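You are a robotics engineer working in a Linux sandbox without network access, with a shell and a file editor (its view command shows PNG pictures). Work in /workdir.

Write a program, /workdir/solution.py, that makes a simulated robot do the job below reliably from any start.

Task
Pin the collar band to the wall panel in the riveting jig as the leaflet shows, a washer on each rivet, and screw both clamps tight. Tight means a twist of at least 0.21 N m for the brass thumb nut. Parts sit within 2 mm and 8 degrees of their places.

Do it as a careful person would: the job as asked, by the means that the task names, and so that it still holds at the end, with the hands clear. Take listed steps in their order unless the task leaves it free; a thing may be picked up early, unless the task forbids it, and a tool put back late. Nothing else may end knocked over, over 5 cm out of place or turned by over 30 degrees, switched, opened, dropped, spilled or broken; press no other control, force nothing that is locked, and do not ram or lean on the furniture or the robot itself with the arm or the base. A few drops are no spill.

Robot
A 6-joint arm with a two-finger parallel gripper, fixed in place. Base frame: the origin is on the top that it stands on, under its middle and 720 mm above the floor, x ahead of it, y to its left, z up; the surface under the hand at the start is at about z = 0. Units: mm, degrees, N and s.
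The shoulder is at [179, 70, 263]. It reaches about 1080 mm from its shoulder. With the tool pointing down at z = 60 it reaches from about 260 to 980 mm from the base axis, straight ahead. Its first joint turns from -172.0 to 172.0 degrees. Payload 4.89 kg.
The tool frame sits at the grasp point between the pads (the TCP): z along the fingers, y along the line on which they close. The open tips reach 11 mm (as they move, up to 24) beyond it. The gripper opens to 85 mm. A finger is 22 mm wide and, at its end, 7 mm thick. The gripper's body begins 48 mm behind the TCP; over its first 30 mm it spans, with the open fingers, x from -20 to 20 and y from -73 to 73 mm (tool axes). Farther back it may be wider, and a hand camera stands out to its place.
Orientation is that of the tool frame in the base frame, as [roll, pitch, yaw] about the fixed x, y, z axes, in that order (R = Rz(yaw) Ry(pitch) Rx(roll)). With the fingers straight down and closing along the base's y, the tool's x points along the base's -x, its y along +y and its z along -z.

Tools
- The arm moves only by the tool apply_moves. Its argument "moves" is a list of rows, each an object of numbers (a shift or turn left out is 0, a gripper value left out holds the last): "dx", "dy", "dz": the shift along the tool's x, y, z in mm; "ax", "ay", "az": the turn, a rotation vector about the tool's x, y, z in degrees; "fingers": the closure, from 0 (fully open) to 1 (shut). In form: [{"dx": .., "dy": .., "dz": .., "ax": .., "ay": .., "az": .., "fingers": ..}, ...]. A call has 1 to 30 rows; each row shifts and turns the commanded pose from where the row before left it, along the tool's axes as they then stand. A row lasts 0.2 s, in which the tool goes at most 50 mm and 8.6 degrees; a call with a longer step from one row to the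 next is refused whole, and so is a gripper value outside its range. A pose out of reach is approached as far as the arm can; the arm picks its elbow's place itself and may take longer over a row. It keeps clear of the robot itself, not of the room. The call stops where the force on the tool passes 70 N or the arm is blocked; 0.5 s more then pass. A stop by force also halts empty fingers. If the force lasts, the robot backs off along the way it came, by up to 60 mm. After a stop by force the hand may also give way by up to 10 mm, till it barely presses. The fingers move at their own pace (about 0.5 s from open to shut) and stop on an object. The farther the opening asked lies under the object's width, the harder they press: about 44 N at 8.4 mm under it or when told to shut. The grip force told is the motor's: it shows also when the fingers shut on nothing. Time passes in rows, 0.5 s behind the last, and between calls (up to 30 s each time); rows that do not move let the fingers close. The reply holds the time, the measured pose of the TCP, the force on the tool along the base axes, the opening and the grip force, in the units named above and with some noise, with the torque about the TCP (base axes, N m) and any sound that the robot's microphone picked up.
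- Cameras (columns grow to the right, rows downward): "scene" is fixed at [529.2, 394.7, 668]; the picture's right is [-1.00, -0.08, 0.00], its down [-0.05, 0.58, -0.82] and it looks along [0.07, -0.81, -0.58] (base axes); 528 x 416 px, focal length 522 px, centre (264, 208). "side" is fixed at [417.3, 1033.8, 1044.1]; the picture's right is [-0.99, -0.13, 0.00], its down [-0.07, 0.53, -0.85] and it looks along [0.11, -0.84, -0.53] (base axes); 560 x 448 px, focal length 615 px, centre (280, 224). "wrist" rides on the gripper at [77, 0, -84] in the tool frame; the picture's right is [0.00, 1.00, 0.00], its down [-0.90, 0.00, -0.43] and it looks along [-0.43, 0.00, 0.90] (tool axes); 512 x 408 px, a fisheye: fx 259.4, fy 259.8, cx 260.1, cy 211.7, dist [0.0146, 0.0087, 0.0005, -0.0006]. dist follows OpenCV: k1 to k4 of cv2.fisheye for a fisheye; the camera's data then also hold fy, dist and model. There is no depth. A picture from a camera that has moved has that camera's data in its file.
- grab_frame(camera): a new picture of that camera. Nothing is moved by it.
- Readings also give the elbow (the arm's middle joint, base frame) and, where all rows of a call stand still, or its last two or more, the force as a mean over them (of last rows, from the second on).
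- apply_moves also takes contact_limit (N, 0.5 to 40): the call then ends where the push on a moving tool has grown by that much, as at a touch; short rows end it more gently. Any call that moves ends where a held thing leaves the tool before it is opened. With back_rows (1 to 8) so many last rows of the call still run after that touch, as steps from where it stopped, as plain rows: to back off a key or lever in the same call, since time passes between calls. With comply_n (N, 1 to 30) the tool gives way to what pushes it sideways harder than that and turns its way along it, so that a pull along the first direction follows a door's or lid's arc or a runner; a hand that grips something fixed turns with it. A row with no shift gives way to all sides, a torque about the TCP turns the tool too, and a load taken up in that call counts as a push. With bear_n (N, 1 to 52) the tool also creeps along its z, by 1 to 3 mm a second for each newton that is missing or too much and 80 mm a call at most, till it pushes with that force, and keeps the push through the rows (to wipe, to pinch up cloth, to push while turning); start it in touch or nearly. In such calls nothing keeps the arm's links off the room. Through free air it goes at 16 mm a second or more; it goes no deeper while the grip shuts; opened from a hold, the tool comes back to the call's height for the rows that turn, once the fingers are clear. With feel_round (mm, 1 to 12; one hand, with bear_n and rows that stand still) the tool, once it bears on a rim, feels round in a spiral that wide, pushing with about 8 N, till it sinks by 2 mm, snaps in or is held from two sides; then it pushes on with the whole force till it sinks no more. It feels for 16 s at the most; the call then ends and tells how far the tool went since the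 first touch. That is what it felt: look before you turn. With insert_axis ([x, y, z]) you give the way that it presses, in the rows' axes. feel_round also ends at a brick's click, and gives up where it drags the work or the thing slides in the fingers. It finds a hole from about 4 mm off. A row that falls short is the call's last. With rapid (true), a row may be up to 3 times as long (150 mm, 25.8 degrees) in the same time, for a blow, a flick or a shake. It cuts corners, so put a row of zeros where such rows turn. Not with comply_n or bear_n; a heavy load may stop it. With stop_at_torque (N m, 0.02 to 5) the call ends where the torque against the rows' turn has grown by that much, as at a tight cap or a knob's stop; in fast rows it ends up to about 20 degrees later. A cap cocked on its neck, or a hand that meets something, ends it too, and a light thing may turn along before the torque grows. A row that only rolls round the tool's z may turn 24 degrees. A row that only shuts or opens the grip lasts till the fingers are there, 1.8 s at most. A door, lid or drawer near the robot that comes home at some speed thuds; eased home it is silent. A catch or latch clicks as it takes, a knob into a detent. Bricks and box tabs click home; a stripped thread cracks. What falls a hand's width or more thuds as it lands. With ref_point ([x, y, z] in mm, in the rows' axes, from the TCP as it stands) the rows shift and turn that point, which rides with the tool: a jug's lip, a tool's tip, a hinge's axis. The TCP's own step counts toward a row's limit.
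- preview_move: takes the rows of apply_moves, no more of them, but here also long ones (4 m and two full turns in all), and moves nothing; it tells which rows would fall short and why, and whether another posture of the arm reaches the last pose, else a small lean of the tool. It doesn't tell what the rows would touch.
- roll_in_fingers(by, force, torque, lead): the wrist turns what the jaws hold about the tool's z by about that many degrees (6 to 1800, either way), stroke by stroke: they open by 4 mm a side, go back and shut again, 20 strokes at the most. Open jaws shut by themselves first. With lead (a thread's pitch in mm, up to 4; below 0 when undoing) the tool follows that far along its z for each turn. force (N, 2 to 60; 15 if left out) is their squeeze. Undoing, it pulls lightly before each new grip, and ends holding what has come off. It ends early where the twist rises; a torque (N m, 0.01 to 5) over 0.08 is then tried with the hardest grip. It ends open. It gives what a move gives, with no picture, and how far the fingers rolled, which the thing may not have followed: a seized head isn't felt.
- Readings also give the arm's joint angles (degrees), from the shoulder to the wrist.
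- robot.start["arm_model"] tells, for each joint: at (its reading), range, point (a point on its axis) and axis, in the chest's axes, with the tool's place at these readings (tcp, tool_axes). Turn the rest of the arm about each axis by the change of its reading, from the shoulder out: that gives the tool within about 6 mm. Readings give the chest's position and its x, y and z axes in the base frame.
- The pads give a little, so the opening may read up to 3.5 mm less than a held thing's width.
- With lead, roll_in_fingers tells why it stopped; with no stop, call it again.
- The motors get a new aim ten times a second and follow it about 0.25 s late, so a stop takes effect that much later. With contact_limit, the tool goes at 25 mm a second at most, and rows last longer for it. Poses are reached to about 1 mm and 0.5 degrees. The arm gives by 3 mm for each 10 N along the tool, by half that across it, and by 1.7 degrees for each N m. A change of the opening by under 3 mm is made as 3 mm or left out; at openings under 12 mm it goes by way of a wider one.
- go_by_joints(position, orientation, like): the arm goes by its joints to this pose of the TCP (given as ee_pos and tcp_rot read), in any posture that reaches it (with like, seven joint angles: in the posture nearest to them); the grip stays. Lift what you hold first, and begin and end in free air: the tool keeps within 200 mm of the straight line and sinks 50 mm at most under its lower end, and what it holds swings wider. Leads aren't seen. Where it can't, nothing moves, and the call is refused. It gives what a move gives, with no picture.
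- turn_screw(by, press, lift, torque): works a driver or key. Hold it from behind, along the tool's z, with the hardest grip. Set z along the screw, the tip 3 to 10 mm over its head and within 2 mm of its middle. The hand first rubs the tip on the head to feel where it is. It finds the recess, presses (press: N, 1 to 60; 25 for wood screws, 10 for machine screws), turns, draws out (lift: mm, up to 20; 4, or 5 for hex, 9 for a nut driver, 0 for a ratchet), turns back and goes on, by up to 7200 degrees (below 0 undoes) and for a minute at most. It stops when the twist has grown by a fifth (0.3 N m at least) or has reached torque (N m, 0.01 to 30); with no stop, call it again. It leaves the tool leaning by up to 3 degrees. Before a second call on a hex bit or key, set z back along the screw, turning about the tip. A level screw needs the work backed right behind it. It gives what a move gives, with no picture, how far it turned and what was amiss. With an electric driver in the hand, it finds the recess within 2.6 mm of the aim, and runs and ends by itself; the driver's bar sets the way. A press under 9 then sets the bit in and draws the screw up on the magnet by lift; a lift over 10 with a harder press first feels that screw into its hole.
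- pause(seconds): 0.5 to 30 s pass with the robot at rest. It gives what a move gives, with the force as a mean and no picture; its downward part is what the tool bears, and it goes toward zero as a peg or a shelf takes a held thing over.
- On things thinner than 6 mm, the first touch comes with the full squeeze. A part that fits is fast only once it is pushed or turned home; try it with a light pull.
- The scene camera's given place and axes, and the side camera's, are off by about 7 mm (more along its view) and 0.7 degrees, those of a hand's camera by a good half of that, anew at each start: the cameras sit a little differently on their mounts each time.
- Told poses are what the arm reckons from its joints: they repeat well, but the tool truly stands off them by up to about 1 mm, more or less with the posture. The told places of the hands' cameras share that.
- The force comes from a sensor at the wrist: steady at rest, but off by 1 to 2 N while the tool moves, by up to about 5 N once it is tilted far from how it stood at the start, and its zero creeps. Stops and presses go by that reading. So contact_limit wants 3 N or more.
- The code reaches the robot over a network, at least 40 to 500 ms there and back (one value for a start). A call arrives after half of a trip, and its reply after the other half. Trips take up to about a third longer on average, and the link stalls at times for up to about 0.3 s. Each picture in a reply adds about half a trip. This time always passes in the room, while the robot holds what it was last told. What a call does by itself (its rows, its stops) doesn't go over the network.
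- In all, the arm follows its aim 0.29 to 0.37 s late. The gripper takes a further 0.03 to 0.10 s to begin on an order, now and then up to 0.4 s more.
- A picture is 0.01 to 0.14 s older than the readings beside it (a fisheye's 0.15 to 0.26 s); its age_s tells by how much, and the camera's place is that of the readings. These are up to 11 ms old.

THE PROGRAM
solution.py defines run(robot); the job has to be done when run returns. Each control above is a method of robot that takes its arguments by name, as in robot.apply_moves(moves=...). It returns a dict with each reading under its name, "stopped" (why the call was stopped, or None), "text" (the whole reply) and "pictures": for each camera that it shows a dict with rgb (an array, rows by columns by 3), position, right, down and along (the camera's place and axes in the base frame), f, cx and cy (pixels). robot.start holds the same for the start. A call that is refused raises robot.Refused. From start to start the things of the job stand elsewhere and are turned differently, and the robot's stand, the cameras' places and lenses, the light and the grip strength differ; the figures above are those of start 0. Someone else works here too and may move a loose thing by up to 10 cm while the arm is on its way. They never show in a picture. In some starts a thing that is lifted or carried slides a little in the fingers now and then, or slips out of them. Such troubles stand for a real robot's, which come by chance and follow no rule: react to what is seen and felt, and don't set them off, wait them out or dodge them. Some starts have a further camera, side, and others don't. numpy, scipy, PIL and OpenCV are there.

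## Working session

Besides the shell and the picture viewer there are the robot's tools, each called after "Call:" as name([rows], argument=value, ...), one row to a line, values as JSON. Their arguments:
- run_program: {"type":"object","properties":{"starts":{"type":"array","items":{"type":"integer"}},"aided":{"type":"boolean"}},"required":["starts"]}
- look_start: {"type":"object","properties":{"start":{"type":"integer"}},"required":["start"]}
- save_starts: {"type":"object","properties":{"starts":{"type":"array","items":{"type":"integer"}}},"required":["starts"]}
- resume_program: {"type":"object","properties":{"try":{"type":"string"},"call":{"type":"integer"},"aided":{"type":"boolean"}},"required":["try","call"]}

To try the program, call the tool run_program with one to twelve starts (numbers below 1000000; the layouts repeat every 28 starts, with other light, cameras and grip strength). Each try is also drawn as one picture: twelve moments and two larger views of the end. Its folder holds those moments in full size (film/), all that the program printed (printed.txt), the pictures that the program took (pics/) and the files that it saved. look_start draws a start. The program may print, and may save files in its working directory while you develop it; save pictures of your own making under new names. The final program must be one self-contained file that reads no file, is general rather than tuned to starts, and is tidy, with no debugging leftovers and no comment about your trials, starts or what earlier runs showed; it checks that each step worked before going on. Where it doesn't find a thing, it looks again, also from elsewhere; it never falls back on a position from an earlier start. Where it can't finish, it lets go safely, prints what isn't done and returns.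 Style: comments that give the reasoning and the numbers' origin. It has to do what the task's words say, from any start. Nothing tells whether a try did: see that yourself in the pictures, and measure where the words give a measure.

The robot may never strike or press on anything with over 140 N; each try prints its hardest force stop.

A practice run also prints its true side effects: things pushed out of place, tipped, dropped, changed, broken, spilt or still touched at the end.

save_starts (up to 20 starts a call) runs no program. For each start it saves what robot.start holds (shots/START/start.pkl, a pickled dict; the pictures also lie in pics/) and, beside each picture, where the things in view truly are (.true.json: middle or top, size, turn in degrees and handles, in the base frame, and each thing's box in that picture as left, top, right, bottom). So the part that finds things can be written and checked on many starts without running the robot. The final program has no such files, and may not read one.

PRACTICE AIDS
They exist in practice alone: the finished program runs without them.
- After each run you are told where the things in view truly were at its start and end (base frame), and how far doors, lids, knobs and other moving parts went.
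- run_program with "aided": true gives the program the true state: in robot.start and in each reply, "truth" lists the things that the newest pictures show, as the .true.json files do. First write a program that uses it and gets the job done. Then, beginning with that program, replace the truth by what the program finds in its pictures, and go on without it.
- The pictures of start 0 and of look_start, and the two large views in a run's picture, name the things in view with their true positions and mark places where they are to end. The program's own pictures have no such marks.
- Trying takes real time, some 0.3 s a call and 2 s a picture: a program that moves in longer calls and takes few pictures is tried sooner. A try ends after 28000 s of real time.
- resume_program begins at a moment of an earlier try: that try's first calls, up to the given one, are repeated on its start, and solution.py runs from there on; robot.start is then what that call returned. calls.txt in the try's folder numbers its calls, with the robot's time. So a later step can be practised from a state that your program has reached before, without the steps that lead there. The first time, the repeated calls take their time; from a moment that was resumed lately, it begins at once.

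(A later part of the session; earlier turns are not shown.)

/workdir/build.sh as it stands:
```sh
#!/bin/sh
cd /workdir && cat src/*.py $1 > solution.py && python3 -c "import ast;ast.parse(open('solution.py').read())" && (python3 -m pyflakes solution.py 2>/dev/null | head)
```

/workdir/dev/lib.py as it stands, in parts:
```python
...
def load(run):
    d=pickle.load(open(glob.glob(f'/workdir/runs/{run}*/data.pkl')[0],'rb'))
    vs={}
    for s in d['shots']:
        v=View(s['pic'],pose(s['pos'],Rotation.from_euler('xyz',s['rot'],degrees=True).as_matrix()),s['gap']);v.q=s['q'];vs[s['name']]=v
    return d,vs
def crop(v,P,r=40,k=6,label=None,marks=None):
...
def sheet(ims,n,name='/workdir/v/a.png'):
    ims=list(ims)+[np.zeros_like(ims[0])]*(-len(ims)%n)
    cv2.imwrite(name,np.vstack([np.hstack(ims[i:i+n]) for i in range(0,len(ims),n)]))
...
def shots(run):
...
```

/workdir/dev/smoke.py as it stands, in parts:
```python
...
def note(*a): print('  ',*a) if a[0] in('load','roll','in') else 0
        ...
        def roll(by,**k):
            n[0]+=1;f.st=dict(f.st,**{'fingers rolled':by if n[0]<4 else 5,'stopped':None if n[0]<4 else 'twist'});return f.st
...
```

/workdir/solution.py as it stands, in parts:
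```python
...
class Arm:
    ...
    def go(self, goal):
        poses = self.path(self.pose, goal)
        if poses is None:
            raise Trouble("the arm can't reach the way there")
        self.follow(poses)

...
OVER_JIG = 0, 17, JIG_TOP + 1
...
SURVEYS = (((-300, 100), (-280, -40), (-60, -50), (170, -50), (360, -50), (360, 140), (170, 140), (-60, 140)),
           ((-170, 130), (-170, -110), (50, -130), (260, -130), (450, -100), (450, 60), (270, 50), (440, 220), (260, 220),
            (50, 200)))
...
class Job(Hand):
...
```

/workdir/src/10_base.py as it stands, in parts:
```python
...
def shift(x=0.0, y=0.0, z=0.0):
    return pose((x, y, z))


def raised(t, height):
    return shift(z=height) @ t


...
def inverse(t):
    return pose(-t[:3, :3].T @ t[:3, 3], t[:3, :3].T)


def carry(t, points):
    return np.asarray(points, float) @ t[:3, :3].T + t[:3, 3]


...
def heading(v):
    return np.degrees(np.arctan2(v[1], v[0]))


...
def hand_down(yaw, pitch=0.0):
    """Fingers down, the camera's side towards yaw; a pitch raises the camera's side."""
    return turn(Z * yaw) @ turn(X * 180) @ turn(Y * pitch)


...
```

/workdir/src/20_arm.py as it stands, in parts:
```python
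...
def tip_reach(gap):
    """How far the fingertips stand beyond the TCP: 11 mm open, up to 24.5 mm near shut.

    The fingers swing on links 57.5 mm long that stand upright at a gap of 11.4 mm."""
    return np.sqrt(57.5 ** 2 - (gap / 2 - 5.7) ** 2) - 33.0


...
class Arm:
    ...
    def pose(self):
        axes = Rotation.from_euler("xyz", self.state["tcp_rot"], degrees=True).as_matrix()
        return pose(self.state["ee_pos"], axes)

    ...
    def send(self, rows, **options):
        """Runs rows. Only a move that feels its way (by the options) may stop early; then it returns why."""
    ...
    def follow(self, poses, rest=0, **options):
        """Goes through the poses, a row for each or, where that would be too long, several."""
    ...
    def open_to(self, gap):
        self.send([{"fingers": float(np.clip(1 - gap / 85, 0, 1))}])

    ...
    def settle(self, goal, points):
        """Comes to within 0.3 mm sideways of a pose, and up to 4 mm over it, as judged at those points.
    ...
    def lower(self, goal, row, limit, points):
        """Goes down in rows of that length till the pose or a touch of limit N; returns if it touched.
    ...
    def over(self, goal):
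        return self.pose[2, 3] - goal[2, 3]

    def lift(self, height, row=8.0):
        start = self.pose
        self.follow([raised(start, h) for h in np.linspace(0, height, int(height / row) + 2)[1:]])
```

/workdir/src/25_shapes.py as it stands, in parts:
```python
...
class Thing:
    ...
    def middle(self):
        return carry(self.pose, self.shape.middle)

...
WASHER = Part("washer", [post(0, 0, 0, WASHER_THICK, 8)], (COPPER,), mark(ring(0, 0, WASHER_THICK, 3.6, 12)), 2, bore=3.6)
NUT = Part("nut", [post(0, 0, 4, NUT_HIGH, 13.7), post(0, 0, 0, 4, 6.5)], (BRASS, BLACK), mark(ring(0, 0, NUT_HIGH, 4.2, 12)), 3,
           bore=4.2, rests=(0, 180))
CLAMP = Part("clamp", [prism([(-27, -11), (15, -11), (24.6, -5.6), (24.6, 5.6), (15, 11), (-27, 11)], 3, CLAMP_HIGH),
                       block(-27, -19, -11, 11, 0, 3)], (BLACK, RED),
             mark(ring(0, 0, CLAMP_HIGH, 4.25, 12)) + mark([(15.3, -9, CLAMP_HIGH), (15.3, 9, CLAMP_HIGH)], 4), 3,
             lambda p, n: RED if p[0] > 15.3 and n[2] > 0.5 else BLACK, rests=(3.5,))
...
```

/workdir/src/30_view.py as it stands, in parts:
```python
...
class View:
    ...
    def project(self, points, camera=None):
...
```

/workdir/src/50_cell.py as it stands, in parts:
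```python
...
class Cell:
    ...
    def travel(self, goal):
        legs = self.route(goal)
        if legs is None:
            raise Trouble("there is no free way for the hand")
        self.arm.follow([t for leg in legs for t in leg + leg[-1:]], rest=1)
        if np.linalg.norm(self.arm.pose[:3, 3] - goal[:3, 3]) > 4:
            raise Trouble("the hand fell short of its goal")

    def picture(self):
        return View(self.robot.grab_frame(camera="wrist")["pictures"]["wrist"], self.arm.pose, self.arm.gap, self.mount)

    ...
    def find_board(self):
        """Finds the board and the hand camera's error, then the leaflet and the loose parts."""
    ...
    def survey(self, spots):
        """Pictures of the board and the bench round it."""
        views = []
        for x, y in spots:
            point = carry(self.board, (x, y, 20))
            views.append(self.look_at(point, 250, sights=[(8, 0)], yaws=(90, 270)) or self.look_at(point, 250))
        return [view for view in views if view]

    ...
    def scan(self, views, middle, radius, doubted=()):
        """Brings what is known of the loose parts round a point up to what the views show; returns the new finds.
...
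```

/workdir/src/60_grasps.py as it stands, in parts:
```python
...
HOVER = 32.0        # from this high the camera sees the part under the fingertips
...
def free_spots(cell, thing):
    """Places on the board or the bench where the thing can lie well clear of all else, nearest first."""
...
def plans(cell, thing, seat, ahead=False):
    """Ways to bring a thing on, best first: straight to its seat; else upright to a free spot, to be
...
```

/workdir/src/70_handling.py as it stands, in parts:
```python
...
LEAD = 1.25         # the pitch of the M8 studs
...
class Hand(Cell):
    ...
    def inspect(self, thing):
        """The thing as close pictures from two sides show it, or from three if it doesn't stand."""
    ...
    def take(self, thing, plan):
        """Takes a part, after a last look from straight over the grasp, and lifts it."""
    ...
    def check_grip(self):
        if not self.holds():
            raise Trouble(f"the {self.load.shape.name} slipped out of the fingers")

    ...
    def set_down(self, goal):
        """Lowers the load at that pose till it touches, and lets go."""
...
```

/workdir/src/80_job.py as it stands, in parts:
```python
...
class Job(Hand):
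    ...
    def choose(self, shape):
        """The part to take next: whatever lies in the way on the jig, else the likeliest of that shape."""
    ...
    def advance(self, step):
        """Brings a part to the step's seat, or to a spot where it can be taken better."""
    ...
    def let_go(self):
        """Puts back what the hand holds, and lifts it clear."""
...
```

```bash
cd /workdir && cat > dev/exp1.py <<'E'

def tw(job):
    c=[x for x in SHOTS[-1]['truth'] or [] if x['name'].endswith('washer')]
    return [(np.round(carry(inverse(job.board),x['centre'])).tolist(),x['tilt']) for x in c if not (abs(carry(inverse(job.board),x['centre'])[1]-4.5)<3 and x['centre'][2]==25)]
def flat(job,thing):
    thing=job.inspect(thing);note('flat',np.round(carry(inverse(job.board),thing.middle),1),round(thing.tilt),thing.info,tw(job));return thing
def touch(job,thing,pitch,gap,yaw):
    arm=job.arm;arm.open_to(gap)
    o=hand_down(yaw,pitch);low=carry(o,[(x,0,tip_reach(gap)) for x in (-11,11)])
    at=low[low[:,2].argmin()] if pitch else low.mean(0)
    hand=shift(*(thing.middle-Z*0.8-at))@o;tips=[(x,0,tip_reach(gap)) for x in (-11,11)]
    job.travel(raised(hand,HOVER));arm.lower(raised(hand,9),3,6,tips);arm.settle(raised(hand,3),tips);arm.lower(raised(hand,-3),0.9,3,tips)
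    arm.send([{}]*2);note('touch',round(arm.over(hand),2),arm.force,np.round(arm.state['tcp_rot'],1))
    return hand
def washers(job):
    arm=job.arm
    th=job.inspect(job.choose(WASHER))
    seat=[s for s in job.steps if s.shape is WASHER][0]
    plan=next(plans(job,th,seat.pose));job.take(th,plan)
    try:
        job.travel(raised(plan.goal@inverse(job.load.pose),60));job.travel(raised(plan.hand,HOVER));job.check_grip()
        spot=[s for s in free_spots(job,th) if s[2]>5][0]
        job.set_down(shift(*spot)@pose(axes=th.pose[:3,:3]));th=job.loose[-1];th.pose[2,3]=12
    except Trouble as t:
        note('TROUBLE',t);job.focus=carry(job.board,OVER_JIG);job.touched=False;job.let_go();job.scan(job.survey(SURVEYS[0]),job.board[:3,3],900,job.loose);note(tw(job))
        th=min([t for t in job.loose if t.shape is WASHER],key=lambda t:abs(t.middle[2]-12))
    yaw=heading(arm.pose[:3,0])
    for pitch,push,asked in ((0,0,13.5),(0,10,13.5),(0,25,0),(12,0,13.5),(30,10,13.5)):
        th=flat(job,th);hand=touch(job,th,pitch,23,yaw)
        if push: arm.send([{}]*8,bear_n=push);note('bear',round(arm.over(hand),2),arm.force)
        arm.open_to(asked);note('PINCH',pitch,push,'gap',arm.gap,arm.state['grasp_force'],arm.force)
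        arm.lift(20);job.picture();note('  lifted',arm.gap,arm.state['grasp_force'],tw(job))
        if arm.gap>14.7:
            job.travel(raised(hand,60));job.travel(shift(0,100,0)@raised(hand,100));job.travel(raised(hand,20));note('  carried',arm.gap)
            arm.go(raised(hand,2))
        arm.open_to(23);arm.lift(HOVER)
    th=flat(job,th);hand=touch(job,th,0,0,yaw)
    arm.follow([raised(arm.pose,-1.2)]);p=arm.pose;d=-job.board[:3,0]
    arm.follow([shift(*d*k)@p for k in np.arange(4,31,4)],rest=2);note('dragged',arm.force);arm.lift(HOVER)
    th.pose=shift(*d*28)@th.pose;flat(job,th)
def nut(job):
    arm=job.arm
    clamp,nut=[[s for s in job.steps if s.shape is k][1] for k in (CLAMP,NUT)]
    def screw(seat):
        nut=arm.pose@job.load.pose;level=seat[2,3]+arm.pose[2,3]-nut[2,3];turns=0;F=arm.state['grasp_force'];note('F',F)
        for by in (720,720,720,360):
            rolled,tight=job.roll(by,torque=0.15);turns+=rolled
            arm.go(shift(*nut[:2,3],level+max(nut[2,3]-seat[2,3]-LEAD*turns,0))@hand_down(heading(arm.pose[:3,0])))
            if tight: break
        def T(): return np.round(arm.state['torque'],3).tolist(),arm.state['contact_force'],round(heading(arm.pose[:3,0]),1)
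        for stop,step in ((0.2,1.5),(0.3,1.5),(0.3,3),(0.45,1.5)):
            arm.send([{}]*3);note('open',*T())
            arm.open_to(0);arm.send([{}]*3);note('shut',arm.state['grasp_force'],*T())
            s=arm.send([{'az':step}]*20,stop_at_torque=stop);note('TURN',stop,step,s,*T())
            arm.send([{}]*3);note('rest',*T())
            arm.open_to(38);arm.go(shift(*nut[:2,3],level)@hand_down(heading(arm.pose[:3,0])+20))
    job.screw=screw
    for step in (clamp,nut):
        for k in range(3):
            try: job.advance(step);break
            except Trouble as t:
                note('TROUBLE',t);job.let_go()
                if 'does not sit' in str(t): job.seated.append(step);break
def _run(robot):
    job=Job(robot);job.find_board()
    try: washers(job)
    except Trouble as t: note('TROUBLE',t);job.arm.open_to(30);job.arm.lift(40);job.load=None
    nut(job)
E
cat dev/trace.py dev/exp1.py > v/x.py; ./build.sh v/x.py; python3 dev/smoke.py 2>&1 | tail -12 | cut -c1-150
```

```text
   load [0.5 0.1 0. ] 0.58 
   in 0.0 of 21.0 False [0.0, 0.0, 0.0]
7.9 6
rivet
   load [-0.4  0.  -0. ] 0.63 
   in -1.5 of 24.4 False [0.0, 0.0, 0.0]
18.7 4
rivet
   load [-0.3 -0.1 -0. ] 0.81 
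   in -1.5 of 27.4 False [0.0, 0.0, 0.0]
5.4 7
[-68. 213.   0.] ['panel', 'band', 'nut', 'clamp', 'washer', 'rivet', 'nut', 'washer', 'rivet', 'rivet', 'washer', 'rivet', 'rivet', 'clamp', 'washer'
```

Call:
run_program(starts=[70,61,58,67,78], aided=true)

```text
start 70: the program ran to its end; ended at 523 s after 271 calls; force stops 0; side effects: none; picture: runs/018_start70/film.png
truly, at the start (base frame, mm): toothed wall panel middle [683.0, -813.0, 28.0], turned 135.0 degrees; lipped collar band middle [758.0, -738.0, 27.0], turned 135.0 degrees; flat-head rivet middle [318.0, -208.0, 23.0], turned 87.0 degrees; copper washer middle [400.0, -385.0, 25.0], turned 135.0 degrees; flat-head rivet middle [266.0, -354.0, 17.0], turned -109.0 degrees; copper washer middle [367.0, -353.0, 25.0], turned 135.0 degrees; flat-head rivet middle [386.0, -301.0, 23.0], turned -132.0 degrees; copper washer middle [335.0, -320.0, 25.0], turned 135.0 degrees; flat-head rivet middle [139.0, -392.0, 11.0], turned 127.0 degrees; copper washer middle [302.0, -288.0, 25.0], turned 135.0 degrees; flat-head rivet middle [465.0, -308.0, 23.0], turned -49.0 degrees; copper washer middle [270.0, -255.0, 25.0], turned 135.0 degrees; strap clamp middle [297.0, -533.0, 18.0], turned -54.0 degrees; strap clamp middle [263.0, -465.0, 18.0], turned -72.0 degrees; brass thumb nut middle [717.0, -576.0, 20.0], turned 117.0 degrees; brass thumb nut middle [362.0, -548.0, 20.0], turned -39.0 degrees
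truly, at the end (base frame, mm): toothed wall panel middle [683.0, -813.0, 28.0], turned 135.0 degrees; lipped collar band middle [758.0, -738.0, 27.0], turned 135.0 degrees; flat-head rivet middle [318.0, -209.0, 23.0], turned 87.0 degrees; copper washer middle [400.0, -385.0, 25.0], turned 135.0 degrees; flat-head rivet middle [266.0, -354.0, 17.0], turned -110.0 degrees; copper washer middle [367.0, -353.0, 25.0], turned 135.0 degrees; flat-head rivet middle [386.0, -301.0, 23.0], turned -132.0 degrees; copper washer middle [335.0, -320.0, 25.0], turned 135.0 degrees; flat-head rivet middle [139.0, -392.0, 11.0], turned 127.0 degrees; copper washer middle [373.0, -226.0, 13.0], turned 137.0 degrees; flat-head rivet middle [465.0, -308.0, 23.0], turned -49.0 degrees; copper washer middle [270.0, -255.0, 25.0], turned 135.0 degrees; strap clamp middle [462.0, -438.0, 36.0], turned 135.0 degrees; strap clamp middle [263.0, -465.0, 18.0], turned -72.0 degrees; brass thumb nut middle [717.0, -576.0, 20.0], turned 117.0 degrees; brass thumb nut middle [462.0, -439.0, 50.0], turned 152.0 degrees
seated 2 sim 523 real 1047 pics 33 troubles 1

start 61: the program ran to its end; ended at 486 s after 254 calls; force stops 0; side effects: none; picture: runs/018_start61/film.png
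truly, at the start (base frame, mm): toothed wall panel middle [1058.0, -143.0, 28.0], turned 180.0 degrees; lipped collar band middle [1058.0, -36.0, 27.0], turned 180.0 degrees; flat-head rivet middle [420.0, -135.0, 23.0], turned 68.0 degrees; copper washer middle [555.0, -40.0, 25.0], turned 180.0 degrees; flat-head rivet middle [498.0, -245.0, 5.0], turned -148.0 degrees; copper washer middle [509.0, -40.0, 25.0], turned 180.0 degrees; flat-head rivet middle [384.0, -11.0, 23.0], turned -14.0 degrees; copper washer middle [463.0, -40.0, 25.0], turned 180.0 degrees; flat-head rivet middle [508.0, -126.0, 23.0], turned -93.0 degrees; copper washer middle [417.0, -40.0, 25.0], turned 180.0 degrees; flat-head rivet middle [612.0, 57.0, 23.0], turned 105.0 degrees; copper washer middle [371.0, -40.0, 25.0], turned 180.0 degrees; strap clamp middle [526.0, 67.0, 18.0], turned -167.0 degrees; strap clamp middle [420.0, 44.0, 18.0], turned 105.0 degrees; brass thumb nut middle [561.0, -229.0, 12.0], turned 3.0 degrees; brass thumb nut middle [969.0, 25.0, 20.0], turned -100.0 degrees
truly, at the end (base frame, mm): toothed wall panel middle [1058.0, -143.0, 28.0], turned -180.0 degrees; lipped collar band middle [1058.0, -36.0, 27.0], turned -180.0 degrees; flat-head rivet middle [420.0, -135.0, 23.0], turned 68.0 degrees; copper washer middle [555.0, -40.0, 25.0], turned -180.0 degrees; flat-head rivet middle [498.0, -245.0, 5.0], turned -148.0 degrees; copper washer middle [509.0, -40.0, 25.0], turned -180.0 degrees; flat-head rivet middle [384.0, -11.0, 23.0], turned -14.0 degrees; copper washer middle [463.0, -40.0, 25.0], turned -180.0 degrees; flat-head rivet middle [561.0, -133.0, 23.0], turned -92.0 degrees; copper washer middle [458.0, -166.0, 13.0], turned -179.0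 degrees; flat-head rivet middle [612.0, 57.0, 23.0], turned 105.0 degrees; copper washer middle [371.0, -40.0, 25.0], turned -180.0 degrees; strap clamp middle [636.0, -34.0, 36.0], turned -180.0 degrees; strap clamp middle [420.0, 44.0, 18.0], turned 105.0 degrees; brass thumb nut middle [561.0, -230.0, 12.0], turned 5.0 degrees; brass thumb nut middle [637.0, -34.0, 50.0], turned 99.0 degrees
seated 2 sim 486 real 1056 pics 32 troubles 1

start 58: the program ran to its end; ended at 512 s after 273 calls; force stops 0; side effects: none; picture: runs/018_start58/film.png
truly, at the start (base frame, mm): toothed wall panel middle [1058.0, -293.0, 28.0], turned -180.0 degrees; lipped collar band middle [1058.0, -186.0, 27.0], turned -180.0 degrees; flat-head rivet middle [501.0, -90.0, 23.0], turned 171.0 degrees; copper washer middle [555.0, -190.0, 25.0], turned -180.0 degrees; flat-head rivet middle [814.0, -394.0, 5.0], turned -172.0 degrees; copper washer middle [509.0, -190.0, 25.0], turned -180.0 degrees; flat-head rivet middle [605.0, -102.0, 23.0], turned 164.0 degrees; copper washer middle [463.0, -190.0, 25.0], turned -180.0 degrees; flat-head rivet middle [382.0, -98.0, 23.0], turned 131.0 degrees; copper washer middle [417.0, -190.0, 25.0], turned -180.0 degrees; flat-head rivet middle [358.0, -359.0, 23.0], turned 8.0 degrees; copper washer middle [371.0, -190.0, 25.0], turned -180.0 degrees; strap clamp middle [601.0, -314.0, 18.0], turned -146.0 degrees; strap clamp middle [442.0, -354.0, 18.0], turned 45.0 degrees; brass thumb nut middle [546.0, -127.0, 20.0], turned -41.0 degrees; brass thumb nut middle [414.0, -283.0, 20.0], turned -52.0 degrees
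truly, at the end (base frame, mm): toothed wall panel middle [1058.0, -293.0, 28.0], turned 180.0 degrees; lipped collar band middle [1058.0, -186.0, 27.0], turned 180.0 degrees; flat-head rivet middle [501.0, -90.0, 23.0], turned 171.0 degrees; copper washer middle [555.0, -190.0, 25.0], turned 180.0 degrees; flat-head rivet middle [814.0, -394.0, 5.0], turned -172.0 degrees; copper washer middle [509.0, -190.0, 25.0], turned -180.0 degrees; flat-head rivet middle [605.0, -102.0, 23.0], turned 164.0 degrees; copper washer middle [463.0, -190.0, 25.0], turned 180.0 degrees; flat-head rivet middle [382.0, -98.0, 23.0], turned 131.0 degrees; copper washer middle [662.0, -98.0, 20.0], turned 117.0 degrees; flat-head rivet middle [358.0, -359.0, 23.0], turned 8.0 degrees; copper washer middle [371.0, -190.0, 25.0], turned 180.0 degrees; strap clamp middle [636.0, -185.0, 36.0], turned -180.0 degrees; strap clamp middle [442.0, -354.0, 18.0], turned 45.0 degrees; brass thumb nut middle [546.0, -127.0, 20.0], turned -41.0 degrees; brass thumb nut middle [637.0, -185.0, 50.0], turned 133.0 degrees
seated 2 sim 512 real 1035 pics 35 troubles 1

start 67: the program ran to its end; ended at 499 s after 260 calls; force stops 0; side effects: none; picture: runs/018_start67/film.png
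truly, at the start (base frame, mm): toothed wall panel middle [1058.0, -93.0, 28.0], turned 180.0 degrees; lipped collar band middle [1058.0, 14.0, 27.0], turned 180.0 degrees; flat-head rivet middle [355.0, 55.0, 23.0], turned 38.0 degrees; copper washer middle [555.0, 10.0, 25.0], turned 180.0 degrees; flat-head rivet middle [477.0, -102.0, 23.0], turned -106.0 degrees; copper washer middle [509.0, 10.0, 25.0], turned 180.0 degrees; flat-head rivet middle [348.0, -167.0, 23.0], turned -7.0 degrees; copper washer middle [463.0, 10.0, 25.0], turned 180.0 degrees; flat-head rivet middle [581.0, -150.0, 23.0], turned 104.0 degrees; copper washer middle [417.0, 10.0, 25.0], turned 180.0 degrees; flat-head rivet middle [519.0, 83.0, 23.0], turned 16.0 degrees; copper washer middle [371.0, 10.0, 25.0], turned 180.0 degrees; strap clamp middle [681.0, -178.0, 14.0], turned -39.0 degrees; strap clamp middle [408.0, 79.0, 18.0], turned -15.0 degrees; brass thumb nut middle [486.0, -144.0, 20.0], turned 117.0 degrees; brass thumb nut middle [855.0, -129.0, 20.0], turned 133.0 degrees
truly, at the end (base frame, mm): toothed wall panel middle [1058.0, -93.0, 28.0], turned 180.0 degrees; lipped collar band middle [1058.0, 14.0, 27.0], turned 180.0 degrees; flat-head rivet middle [355.0, 55.0, 23.0], turned 38.0 degrees; copper washer middle [555.0, 10.0, 25.0], turned 180.0 degrees; flat-head rivet middle [477.0, -102.0, 23.0], turned -106.0 degrees; copper washer middle [579.0, 101.0, 13.0], turned 175.0 degrees; flat-head rivet middle [348.0, -167.0, 23.0], turned -7.0 degrees; copper washer middle [463.0, 10.0, 25.0], turned 180.0 degrees; flat-head rivet middle [581.0, -150.0, 23.0], turned 104.0 degrees; copper washer middle [417.0, 10.0, 25.0], turned 180.0 degrees; flat-head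 rivet middle [519.0, 83.0, 23.0], turned 16.0 degrees; copper washer middle [371.0, 10.0, 25.0], turned 180.0 degrees; strap clamp middle [681.0, -179.0, 14.0], turned -38.0 degrees; strap clamp middle [636.0, 15.0, 36.0], turned -180.0 degrees; brass thumb nut middle [637.0, 15.0, 50.0], turned -41.0 degrees; brass thumb nut middle [855.0, -129.0, 20.0], turned 133.0 degrees
seated 2 sim 499 real 1032 pics 32 troubles 1

start 78: the program ran to its end; ended at 484 s after 239 calls; force stops 0; side effects: none; picture: runs/018_start78/film.png
truly, at the start (base frame, mm): toothed wall panel middle [393.0, -142.0, 28.0], turned -90.0 degrees; lipped collar band middle [286.0, -142.0, 27.0], turned -90.0 degrees; flat-head rivet middle [186.0, -613.0, 23.0], turned -81.0 degrees; copper washer middle [290.0, -645.0, 25.0], turned -90.0 degrees; flat-head rivet middle [224.0, -440.0, 23.0], turned -149.0 degrees; copper washer middle [290.0, -691.0, 25.0], turned -90.0 degrees; flat-head rivet middle [208.0, -884.0, 5.0], turned 7.0 degrees; copper washer middle [290.0, -737.0, 25.0], turned -90.0 degrees; flat-head rivet middle [219.0, -807.0, 23.0], turned -16.0 degrees; copper washer middle [290.0, -783.0, 25.0], turned -90.0 degrees; flat-head rivet middle [196.0, -545.0, 23.0], turned -8.0 degrees; copper washer middle [290.0, -829.0, 25.0], turned -90.0 degrees; strap clamp middle [419.0, -765.0, 22.0], turned -107.0 degrees; strap clamp middle [440.0, -847.0, 18.0], turned -147.0 degrees; brass thumb nut middle [203.0, -244.0, 20.0], turned -37.0 degrees; brass thumb nut middle [462.0, -618.0, 20.0], turned -24.0 degrees
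truly, at the end (base frame, mm): toothed wall panel middle [393.0, -142.0, 28.0], turned -90.0 degrees; lipped collar band middle [286.0, -142.0, 27.0], turned -90.0 degrees; flat-head rivet middle [186.0, -613.0, 23.0], turned -80.0 degrees; copper washer middle [290.0, -645.0, 25.0], turned -90.0 degrees; flat-head rivet middle [224.0, -440.0, 23.0], turned -149.0 degrees; copper washer middle [290.0, -691.0, 25.0], turned -90.0 degrees; flat-head rivet middle [208.0, -884.0, 5.0], turned 7.0 degrees; copper washer middle [290.0, -737.0, 25.0], turned -90.0 degrees; flat-head rivet middle [219.0, -807.0, 23.0], turned -16.0 degrees; copper washer middle [290.0, -783.0, 25.0], turned -90.0 degrees; flat-head rivet middle [196.0, -545.0, 23.0], turned -8.0 degrees; copper washer middle [201.0, -738.0, 13.0], turned -92.0 degrees; strap clamp middle [419.0, -764.0, 21.0], turned -107.0 degrees; strap clamp middle [284.0, -564.0, 36.0], turned -90.0 degrees; brass thumb nut middle [203.0, -244.0, 20.0], turned -37.0 degrees; brass thumb nut middle [285.0, -563.0, 50.0], turned 154.0 degrees
seated 2 sim 484 real 1028 pics 32 troubles 1
```

```bash
cd /workdir && for n in 70 58; do echo == $n; grep -vE "slide|anchor|STOP|off|confirm|down|sits|load| in " runs/018_start$n/log.txt | cut -c1-150 | sed 's/ c[0-9]* p/ p/'; done; for n in 61 67 78; do echo == $n;  grep -E "PINCH|lifted|TROUB|dragged|flat" runs/018_start$n/log.txt | cut -c1-110| sed 's/ c[0-9]* p/ p/'; done
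```

```text
== 70
   85 p15 shut 16.6 17.4 [0.0, 0.4, -0.4]
  109 p17 flat [339.5 -86.3  12.8] 0 (292, 0.96, 0.9, True, 2) [([340.0, -86.0, 13.0], 0)]
  124 p17 touch -0.61 [ 0.5  1.  -0.5] [179.9  -0.1  81.6]
  125 p17 PINCH 0 0 gap 13.1 0.1 [1.7 1.  4.8]
  127 p18   lifted 13.1 0.1 [([340.0, -86.0, 13.0], 0)]
  135 p20 flat [339.3 -86.5  12.8] 0 (287, 0.95, 0.83, True, 2) [([340.0, -86.0, 13.0], 0)]
  154 p20 touch -0.61 [ 0.3 -0.1  0.6] [180.    0.2  82. ]
  156 p20 bear -0.71 [-1.1  1.4  9.8]
  158 p20 PINCH 0 10 gap 14.1 0.1 [-0.6  3.  14.5]
  160 p21   lifted 13.1 0.0 [([339.0, -86.0, 13.0], 0)]
  168 p23 flat [338.4 -86.8  12.8] 0 (285, 0.96, 0.73, True, 2) [([339.0, -86.0, 13.0], 0)]
  185 p23 touch -0.51 [-0.8  0.1 -0.4] [-180.     0.1   82.1]
  188 p23 bear -0.51 [-0.4  3.8 26.8]
  194 p23 PINCH 0 25 gap 0.0 5.4 [-0.8  3.  29.8]
  204 p25 == clamp [172.7 181.9  17.9] 3 (2721, 0.88, 0.8, True, 2) True 0 -4
  222 p26 shut 22.1 22.6 [0.3, 1.6, -0.2]
  266 p31 == nut [116.9 147.3  19.5] 0 (2217, 0.99, 0.66, True, 3) True 0 0
  285 p32 shut 27.5 22.3 [0.5, 0.2, -0.1]
  301 p33 F 23.0
  343 p33 roll 720.0 77.7 None [-179.3    0.    45.1]
  394 p33 roll 720.0 74.8 None [-179.4    0.5   45.4]
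  444 p33 roll 720.0 72.0 None [179.6   0.   46. ]
  470 p33 roll 157.0 72.2 the twist at the wrist rose to the torque asked for [179.6   0.  112.3]
  472 p33 open [-0.1, 0.04, 0.01] [0.3, 0.6, -0.6] 112.3
  475 p33 shut 22.8 [-0.12, 0.05, -0.01] [0.7, 0.6, -0.5] 112.3
  478 p33 rest [-0.18, 0.13, -0.01] [1.0, 0.8, -0.1] 110.2
  482 p33 open [-0.18, -0.04, 0.0] [-0.4, 1.1, -0.2] 130.4
  484 p33 shut 22.5 [-0.14, -0.04, 0.0] [-0.3, 0.7, 0.0] 130.4
  490 p33 rest [-0.06, 0.05, -0.02] [0.2, 0.3, -0.6] 106.9
  494 p33 open [-0.17, 0.17, 0.0] [1.2, 1.1, -0.5] 126.8
  497 p33 shut 22.6 [-0.17, 0.1, 0.02] [1.4, 1.5, 0.0] 126.8
  504 p33 rest [-0.2, 0.12, 0.05] [0.9, 0.7, -0.2] 74.9
  508 p33 open [-0.11, -0.03, 0.0] [-0.2, 0.7, -0.4] 94.9
  510 p33 shut 22.6 [-0.21, 0.0, 0.01] [0.5, 1.5, 0.0] 94.9
  516 p33 TURN 0.45 1.5 None [-0.16, 0.15, 0.19] [0.7, 1.2, 0.9] 65.4
  517 p33 rest [-0.28, 0.02, 0.1] [0.4, 1.9, 0.1] 65.3
== 58
   81 p15 shut 16.0 18.5 [-0.3, -0.3, 0.7]
  106 p17 flat [ 99.4 -85.   12.8] 0 (292, 0.97, 0.86, True, 2) [([99.0, -85.0, 13.0], 0)]
  119 p17 touch -0.31 [-0.3 -0.2  0.4] [-180.    -0.1  117.2]
  121 p17 PINCH 0 0 gap 12.0 0.1 [-0.6  0.2  4.5]
  122 p18   lifted 12.5 0.0 [([99.0, -85.0, 13.0], 0)]
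  130 p20 flat [ 98.7 -85.2  12.8] 0 (291, 0.97, 0.88, True, 2) [([99.0, -85.0, 13.0], 0)]
  148 p20 touch -0.51 [-0.1 -0.7  0.9] [-180.     0.   117.3]
  150 p20 bear -0.61 [-2.9  0.4 10.4]
  151 p20 PINCH 0 10 gap 13.5 0.5 [-3.4  0.  13.5]
  153 p21   lifted 13.5 0.1 [([98.0, -86.0, 13.0], 0)]
  161 p23 flat [ 98.3 -85.3  12.8] 0 (291, 0.97, 0.87, True, 2) [([98.0, -86.0, 13.0], 0)]
  180 p23 touch -0.51 [ 0.4 -0.4  0.7] [-179.9    0.   116.9]
  184 p23 bear -0.51 [-3.2  2.2 25. ]
  189 p23 PINCH 0 25 gap 1.5 9.7 [-4.8  2.4 26.2]
  191 p24   lifted 1.5 9.7 [([98.0, -87.0, 31.0], 90)]
  199 p26 TROUBLE the washer is not where it was seen
  210 p28 == clamp [159.  129.3  17.9] 3 (2449, 0.94, 0.79, True, 2) True 0 4
  230 p29 shut 22.0 38.2 [0.0, 0.0, 0.7]
  260 p33 == nut [345.7  98.2  19.5] 0 (1491, 0.99, 0.74, True, 2) True 0 0
  279 p34 shut 27.2 37.8 [0.2, -0.1, 1.2]
  296 p35 F 37.8
  338 p35 roll 720.0 77.8 None [179.7   0.4  44.9]
  389 p35 roll 720.0 75.4 None [179.5   0.1  45. ]
  440 p35 roll 720.0 73.8 None [179.1  -0.3  45.5]
  465 p35 roll 149.0 72.8 the twist at the wrist rose to the torque asked for [-180.    -0.1  123.1]
  467 p35 open [0.07, 0.1, -0.01] [0.6, -0.5, -0.1] 123.1
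  470 p35 shut 37.3 [0.15, 0.08, 0.01] [-2.2, -2.5, 0.4] 123.1
  472 p35 rest [0.12, 0.09, -0.08] [0.3, -1.2, 0.5] 122.7
  476 p35 open [0.19, -0.08, 0.0] [-0.6, -1.2, -0.3] 142.7
  479 p35 shut 37.8 [0.12, -0.01, -0.01] [-2.1, -3.2, 0.4] 142.7
  482 p35 rest [0.17, -0.11, -0.06] [-0.4, -1.3, 0.3] 142.2
  486 p35 open [0.1, 0.14, 0.0] [0.9, -0.6, 0.1] 162.1
  488 p35 shut 37.7 [0.05, 0.11, -0.01] [0.2, -2.1, 1.2] 162.1
  492 p35 rest [0.23, 0.02, -0.08] [-0.8, -1.7, 1.4] 152.5
  496 p35 open [0.18, 0.01, 0.0] [0.0, -1.1, 0.5] 172.8
  499 p35 shut 37.4 [0.19, 0.01, 0.02] [0.2, -0.8, 0.9] 172.8
  506 p35 rest [0.14, 0.01, -0.09] [-0.3, -0.9, 0.2] 145.8
== 61
  102 p17 flat [301.8 129.9  12.8] 0 (285, 0.96, 0.92, True, 2) [([302.0, 130.0, 13.0], 0)]
  126 p17 PINCH 0 0 gap 13.2 0.0 [-0.1  0.1  4. ]
  128 p18   lifted 13.2 0.0 [([302.0, 130.0, 13.0], 0)]
  135 p20 flat [301.9 129.9  12.8] 0 (284, 0.94, 0.9, True, 2) [([302.0, 130.0, 13.0], 0)]
  156 p20 PINCH 0 10 gap 13.5 1.9 [-2.7  1.6 15. ]
  158 p21   lifted 13.2 0.2 [([302.0, 130.0, 13.0], 0)]
  165 p23 flat [301.6 129.7  12.8] 0 (285, 0.94, 0.87, True, 2) [([302.0, 130.0, 13.0], 0)]
  185 p23 PINCH 0 25 gap 0.0 4.7 [-2.7  3.2 27.6]
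  187 p23 TROUBLE a move was stopped in row 3: the held thing left the tool
== 67
  102 p17 flat [180.2 -86.6  12.8] 0 (272, 0.92, 0.85, True, 2) [([180.0, -86.0, 13.0], 0)]
  117 p17 PINCH 0 0 gap 13.9 0.6 [-1.   0.1  4.2]
  118 p18   lifted 13.9 0.0 [([180.0, -86.0, 13.0], 0)]
  127 p20 flat [180.3 -86.6  12.8] 0 (264, 0.91, 0.85, True, 2) [([180.0, -86.0, 13.0], 0)]
  143 p20 PINCH 0 10 gap 13.2 0.6 [-2.8 -0.2 11.8]
  145 p21   lifted 13.2 0.1 [([180.0, -86.0, 13.0], 0)]
  153 p23 flat [179.7 -86.5  12.8] 0 (268, 0.93, 0.9, True, 2) [([180.0, -86.0, 13.0], 0)]
  176 p23 PINCH 0 25 gap 0.0 30.5 [-4.8  0.4 27.5]
  178 p23 TROUBLE a move was stopped in row 3: the held thing left the tool
== 78
  104 p17 flat [300.4 -85.4  12.8] 0 (287, 0.98, 0.95, True, 2) [([300.0, -85.0, 13.0], 0)]
  124 p17 PINCH 0 0 gap 13.2 0.1 [-0.4  0.2  3.3]
  126 p18   lifted 13.2 0.1 [([299.0, -85.0, 13.0], 0)]
  133 p20 flat [299.8 -85.   12.8] 0 (275, 0.91, 0.87, True, 2) [([299.0, -85.0, 13.0], 0)]
  151 p20 PINCH 0 10 gap 13.2 0.1 [-1.   1.2 11.8]
  152 p21   lifted 13.2 0.0 [([297.0, -84.0, 13.0], 0)]
  160 p23 flat [297.5 -84.4  12.8] 0 (282, 0.97, 0.91, True, 2) [([297.0, -84.0, 13.0], 0)]
  181 p23 PINCH 0 25 gap 5.6 4.6 [-0.8  4.5 27.7]
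  182 p23 TROUBLE a move was stopped in row 3: the held thing left the tool
```

```bash
cd /workdir && grep -h TURN runs/018_start70/log.txt | head -1 | cut -c1-300; for n in 70 61 58 67 78; do echo == $n $(grep -E " F |twist" runs/018_start$n/log.txt | grep -v STOP | cut -c14-50);  grep -E "TURN|shut .* \[.*\[" runs/018_start$n/log.txt | sed -E 's/.*(TURN [0-9. ]*)(None|stopped in row [0-9]+)[^[]*\[[^,]*,[^,]*, ([^]]*)\].* ([-0-9.]+)$/\1 \2 Tz \3 yaw \4/; s/.*shut ([0-9.]*) \[[^,]*,[^,]*, ([^]]*)\].* ([-0-9.]+)$/F \1 Tz \2 yaw \3/' | paste - -; done
python3 - <<'E'
import glob,re
for f in sorted(glob.glob('/workdir/runs/01[56]*/log.txt')):
    k=None
    for l in open(f):
        m=re.search(r'== (\w+)',l)
        if m:k=m[1]
        m=re.search(r' load \[([^]]*)\].*true \[([^]]*)\]',l)
        if m:
            a=list(map(float,m[1].split()));b=list(map(float,m[2].split()))
            if abs(a[2]+b[2])>2: print(f[14:25],k,l.strip()[:90])
E
```

```text
  476 c184 p33 TURN 0.2 1.5 stopped in row 3: the torque grew by the amount asked; the commanded pose is now the measured one [-0.1, 0.11, -0.11] [0.9, 0.6, 0.0] 110.0
== 70 3 F 23.0 3 roll 157.0 72.2 the twist at the wr
F 22.8 Tz -0.01 yaw 112.3	TURN 0.2 1.5  stopped in row 3 Tz -0.11 yaw 110.0
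F 22.5 Tz 0.0 yaw 130.4	TURN 0.3 1.5  stopped in row 17 Tz -0.03 yaw 106.7
F 22.6 Tz 0.02 yaw 126.8	TURN 0.3 3  stopped in row 19 Tz -0.01 yaw 74.8
F 22.6 Tz 0.01 yaw 94.9	TURN 0.45 1.5  None Tz 0.19 yaw 65.4
== 61 2 F 24.5 2 roll 162.0 72.9 the twist at the wr
F 24.9 Tz 0.02 yaw 174.7	TURN 0.2 1.5  stopped in row 3 Tz -0.05 yaw 173.5
F 24.9 Tz 0.01 yaw -166.0	TURN 0.3 1.5  stopped in row 16 Tz 0.01 yaw 171.9
F 25.1 Tz 0.02 yaw -167.9	TURN 0.3 3  stopped in row 9 Tz 0.0 yaw 171.1
F 25.2 Tz 0.02 yaw -168.7	TURN 0.45 1.5  None Tz 0.12 yaw 161.7
== 58 5 F 37.8 5 roll 149.0 72.8 the twist at the wr
F 37.3 Tz 0.01 yaw 123.1	TURN 0.2 1.5  stopped in row 2 Tz -0.26 yaw 122.3
F 37.8 Tz -0.01 yaw 142.7	TURN 0.3 1.5  stopped in row 3 Tz -0.23 yaw 141.8
F 37.7 Tz -0.01 yaw 162.1	TURN 0.3 3  stopped in row 5 Tz -0.3 yaw 152.0
F 37.4 Tz 0.02 yaw 172.8	TURN 0.45 1.5  stopped in row 20 Tz -0.08 yaw 145.7
== 67 2 F 40.0 2 roll 152.0 72.9 the twist at the wr
F 40.0 Tz 0.0 yaw 128.0	TURN 0.2 1.5  stopped in row 3 Tz -0.28 yaw 127.3
F 39.3 Tz 0.02 yaw 148.0	TURN 0.3 1.5  stopped in row 3 Tz -0.19 yaw 146.9
F 39.5 Tz -0.01 yaw 167.7	TURN 0.3 3  stopped in row 5 Tz -0.29 yaw 156.8
F 40.2 Tz 0.03 yaw 177.3	TURN 0.45 1.5  stopped in row 19 Tz -0.14 yaw 151.0
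== 78 2 F 30.8 2 roll 172.0 72.2 the twist at the wr
F 30.9 Tz 0.02 yaw 59.7	TURN 0.2 1.5  stopped in row 3 Tz -0.19 yaw 58.5
F 30.9 Tz 0.01 yaw 79.1	TURN 0.3 1.5  stopped in row 20 Tz -0.15 yaw 51.9
F 31.0 Tz 0.01 yaw 72.6	TURN 0.3 3  stopped in row 9 Tz -0.17 yaw 50.9
F 30.8 Tz 0.01 yaw 71.8	TURN 0.45 1.5  None Tz 0.3 yaw 42.4
015_start28 rivet 182 c105 p27 load [-0.3  0.1 -0.  -0.  -0.   0. ] 0.73 [ 0.1  0.  -3.5 -0.   8.   0. ] 0.5
015_start28 rivet 189 c112 p28 load [ 0.   0.1  0.  -0.   0.   0. ] 0.73 [ 0.   0.1 -0.9 -0.   2.7  0. ] 0.8
015_start28 rivet 196 c119 p29 load [ 0.2  0.1  0.  -0.1  0.1  0. ] 0.7 [ 0.   0.1 -0.4 -0.1  2.1  0. ] 0.65
015_start28 rivet 202 c124 p30 load [-0.3  0.  -0.   0.   0.1 -0. ] 0.77 [-0.   0.  -0.5  0.   0.4 -0. ] 0.7
015_start28 rivet 208 c130 p31 load [-0. -0. -0.  0.  0. -0.] 0.67 [-0.  -0.  -0.1  0.  -0.4 -0. ] 0.59 true
015_start30 rivet 93 c45 p16 load [ 0.2 -0.1  0.   0.   0.   0. ] 0.23 [ 0.1  0.2  0.8 -0.1  6.6  0. ] 0.7 t
015_start30 rivet 105 c57 p17 load [ 0.1 -0.   0.  -0.   0.   0. ] 0.68 [ 0.  -0.   0.1 -0.   0.1  0. ] 0.7 
015_start30 rivet 111 c63 p18 load [-0.1  0.1 -0.  -0.1  0.   0. ] 0.7 [-0.   0.1 -0.1 -0.1  0.1  0. ] 0.7 t
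015_start30 rivet 119 c71 p19 load [-0.4  0.3 -0.  -0.2 -0.3 -0. ] 0.53 [-0.1  0.3 -0.3 -0.2 -1.6 -0. ] 0.58
015_start30 rivet 125 c77 p20 load [ 0.3  0.1  0.  -0.   0.   0. ] 0.63 [ 0.   0.1  0.8 -0.1 -1.2 -0. ] 0.69
015_start30 rivet 132 c83 p21 load [-0.3 -0.  -0.   0.  -0.4  0. ] 0.65 [-0.   0.  -0.2 -0.  -1.5 -0. ] 0.68
015_start35 rivet 150 c91 p22 load [ 0.4  0.1  0.  -0.   0.2 -0. ] 0.57 [ 0.2  0.1 -3.  -0.  11.7  0. ] 0.43
015_start35 rivet 156 c98 p23 load [-0.4  0.1 -0.1 -0.1  0.1  0. ] 0.61 [-0.   0.1 -0.7 -0.1  0.3  0. ] 0.61
015_start35 rivet 168 c110 p24 load [ 0.2 -0.   0.   0.   0.2 -0. ] 0.7 [ 0.   0.1  0.3 -0.   1.1  0. ] 0.75
015_start35 rivet 179 c122 p25 load [-0.  -0.  -0.   0.   0.3 -0. ] 0.62 [ 0.   0.  -0.1 -0.   0.9  0. ] 0.6
015_start35 rivet 191 c134 p26 load [ 0.2  0.2  0.  -0.1  0.   0. ] 0.7 [-0.   0.2  0.3 -0.1  0.3  0. ] 0.7 
015_start35 rivet 379 c275 p48 load [ 0.1  0.   0.   0.  -0.1  0. ] 0.5 [ 0.   0.   0.7 -0.   3.1  0. ] 0.78
015_start35 rivet 391 c287 p49 load [-0.1  0.  -0.  -0.   0.1 -0. ] 0.55 [ 0.   0.  -0.4 -0.   2.4 -0. ] 0.6
015_start35 rivet 398 c294 p50 load [-0.1  0.  -0.  -0.  -0.   0. ] 0.5 [ 0.   0.  -0.1 -0.   1.1  0. ] 0.6 
015_start35 rivet 409 c306 p51 load [ 0.5  0.   0.1 -0.  -0.   0. ] 0.6 [ 0.   0.   0.4 -0.   2.1 -0. ] 0.73
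015_start35 rivet 415 c312 p52 load [-0.3  0.  -0.  -0.  -0.  -0. ] 0.77 [ 0.  -0.  -2.7  0.   3.8 -0. ] 0.3
015_start36 rivet 161 c113 p27 load [-0.3 -0.1 -0.   0.   0.1 -0. ] 0.55 [-0.  -0.1 -0.5  0.1  0.3 -0. ] 0.5
015_start36 rivet 172 c125 p28 load [-0.  -0.  -0.   0.   0.1 -0. ] 0.69 [ 0.  -0.1 -0.1  0.   0.5 -0. ] 0.6
015_start36 rivet 182 c137 p29 load [ 0.2  0.1  0.  -0.   0.1  0. ] 0.62 [ 0.   0.1  0.2 -0.   0.4  0. ] 0.5
015_start36 rivet 188 c142 p30 load [-0.2 -0.  -0.   0.   0.1 -0. ] 0.72 [-0.  -0.  -0.3  0.   0.1 -0. ] 0.7
015_start36 rivet 198 c154 p31 load [ 0.2 -0.   0.   0.   0.1 -0. ] 0.71 [ 0.  -0.1  0.2  0.   0.3 -0. ] 0.6
015_start38 rivet 162 c89 p23 load [-0.2  0.  -0.   0.   0.1  0. ] 0.42 [ 0.  -0.  -0.9  0.   2.4 -0. ] 0.43
015_start38 rivet 181 c106 p25 load [ 0.1  0.   0.  -0.  -0.1 -0. ] 0.64 [ 0.   0.   0.4 -0.  -0.9 -0. ] 0.6
015_start38 rivet 192 c115 p26 load [-0.   0.1 -0.  -0.   0.2  0. ] 0.46 [ 0.   0.2 -0.4 -0.1  2.4  0. ] 0.6
016_start58 clamp 854 c512 p99 load [0.3 0.  3.3] 0.58 true [ 0.3  0.1 -0.9] tilt 2/0
016_start61 nut 1514 c758 p170 load [-0.9 -0.  -0.1] 0.42 true [ 1.5  0.7 -4.1] tilt 0/0
016_start61 nut 1537 c764 p171 load [ 0.1 -0.1  7.2] 0.36 true [  0.7   0.5 -12.5] tilt 0/1
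016_start61 nut 1961 c819 p180 load [0.1 0.  5.4] 0.22 true [ -0.6   0.3 -10.7] tilt 0/0
016_start61 nut 2065 c877 p195 load [-0.6  0.  -0.1] 0.36 true [ 0.9 -0.4 -3.3] tilt 0/0
016_start76 clamp 682 c443 p88 load [-0.   0.1  3.3] 0.58 true [ 0.2 -0.4 -0.4] tilt 1/0
016_start76 nut 1307 c642 p141 load [0.1 0.  5.5] 0.36 true [ 0.6 -0.7 -9.4] tilt 0/0
```

```bash
cd /workdir && cat > tmp.py <<'E'
exec(open('dev/lib.py').read())
ims=[]
for run,i in (('018_start58',18),('018_start58',24),('018_start70',18),('018_start67',15)):
    V=shots(run);v=V[i];t=tip_reach(v.gap);h=v.gap/2
    pts=np.array([(x,s*y,t) for x in (-11,11) for s in (-1,1) for y in (h,h+7)])
    ims.append(crop(v,carry(v.hand,(5,0,t-3)),36,5,f'{v.gap}',[(v.project(carry(v.hand,pts)),(0,255,0))]))
sheet(ims,4)
E
python3 tmp.py
```

```text
(no output)
```

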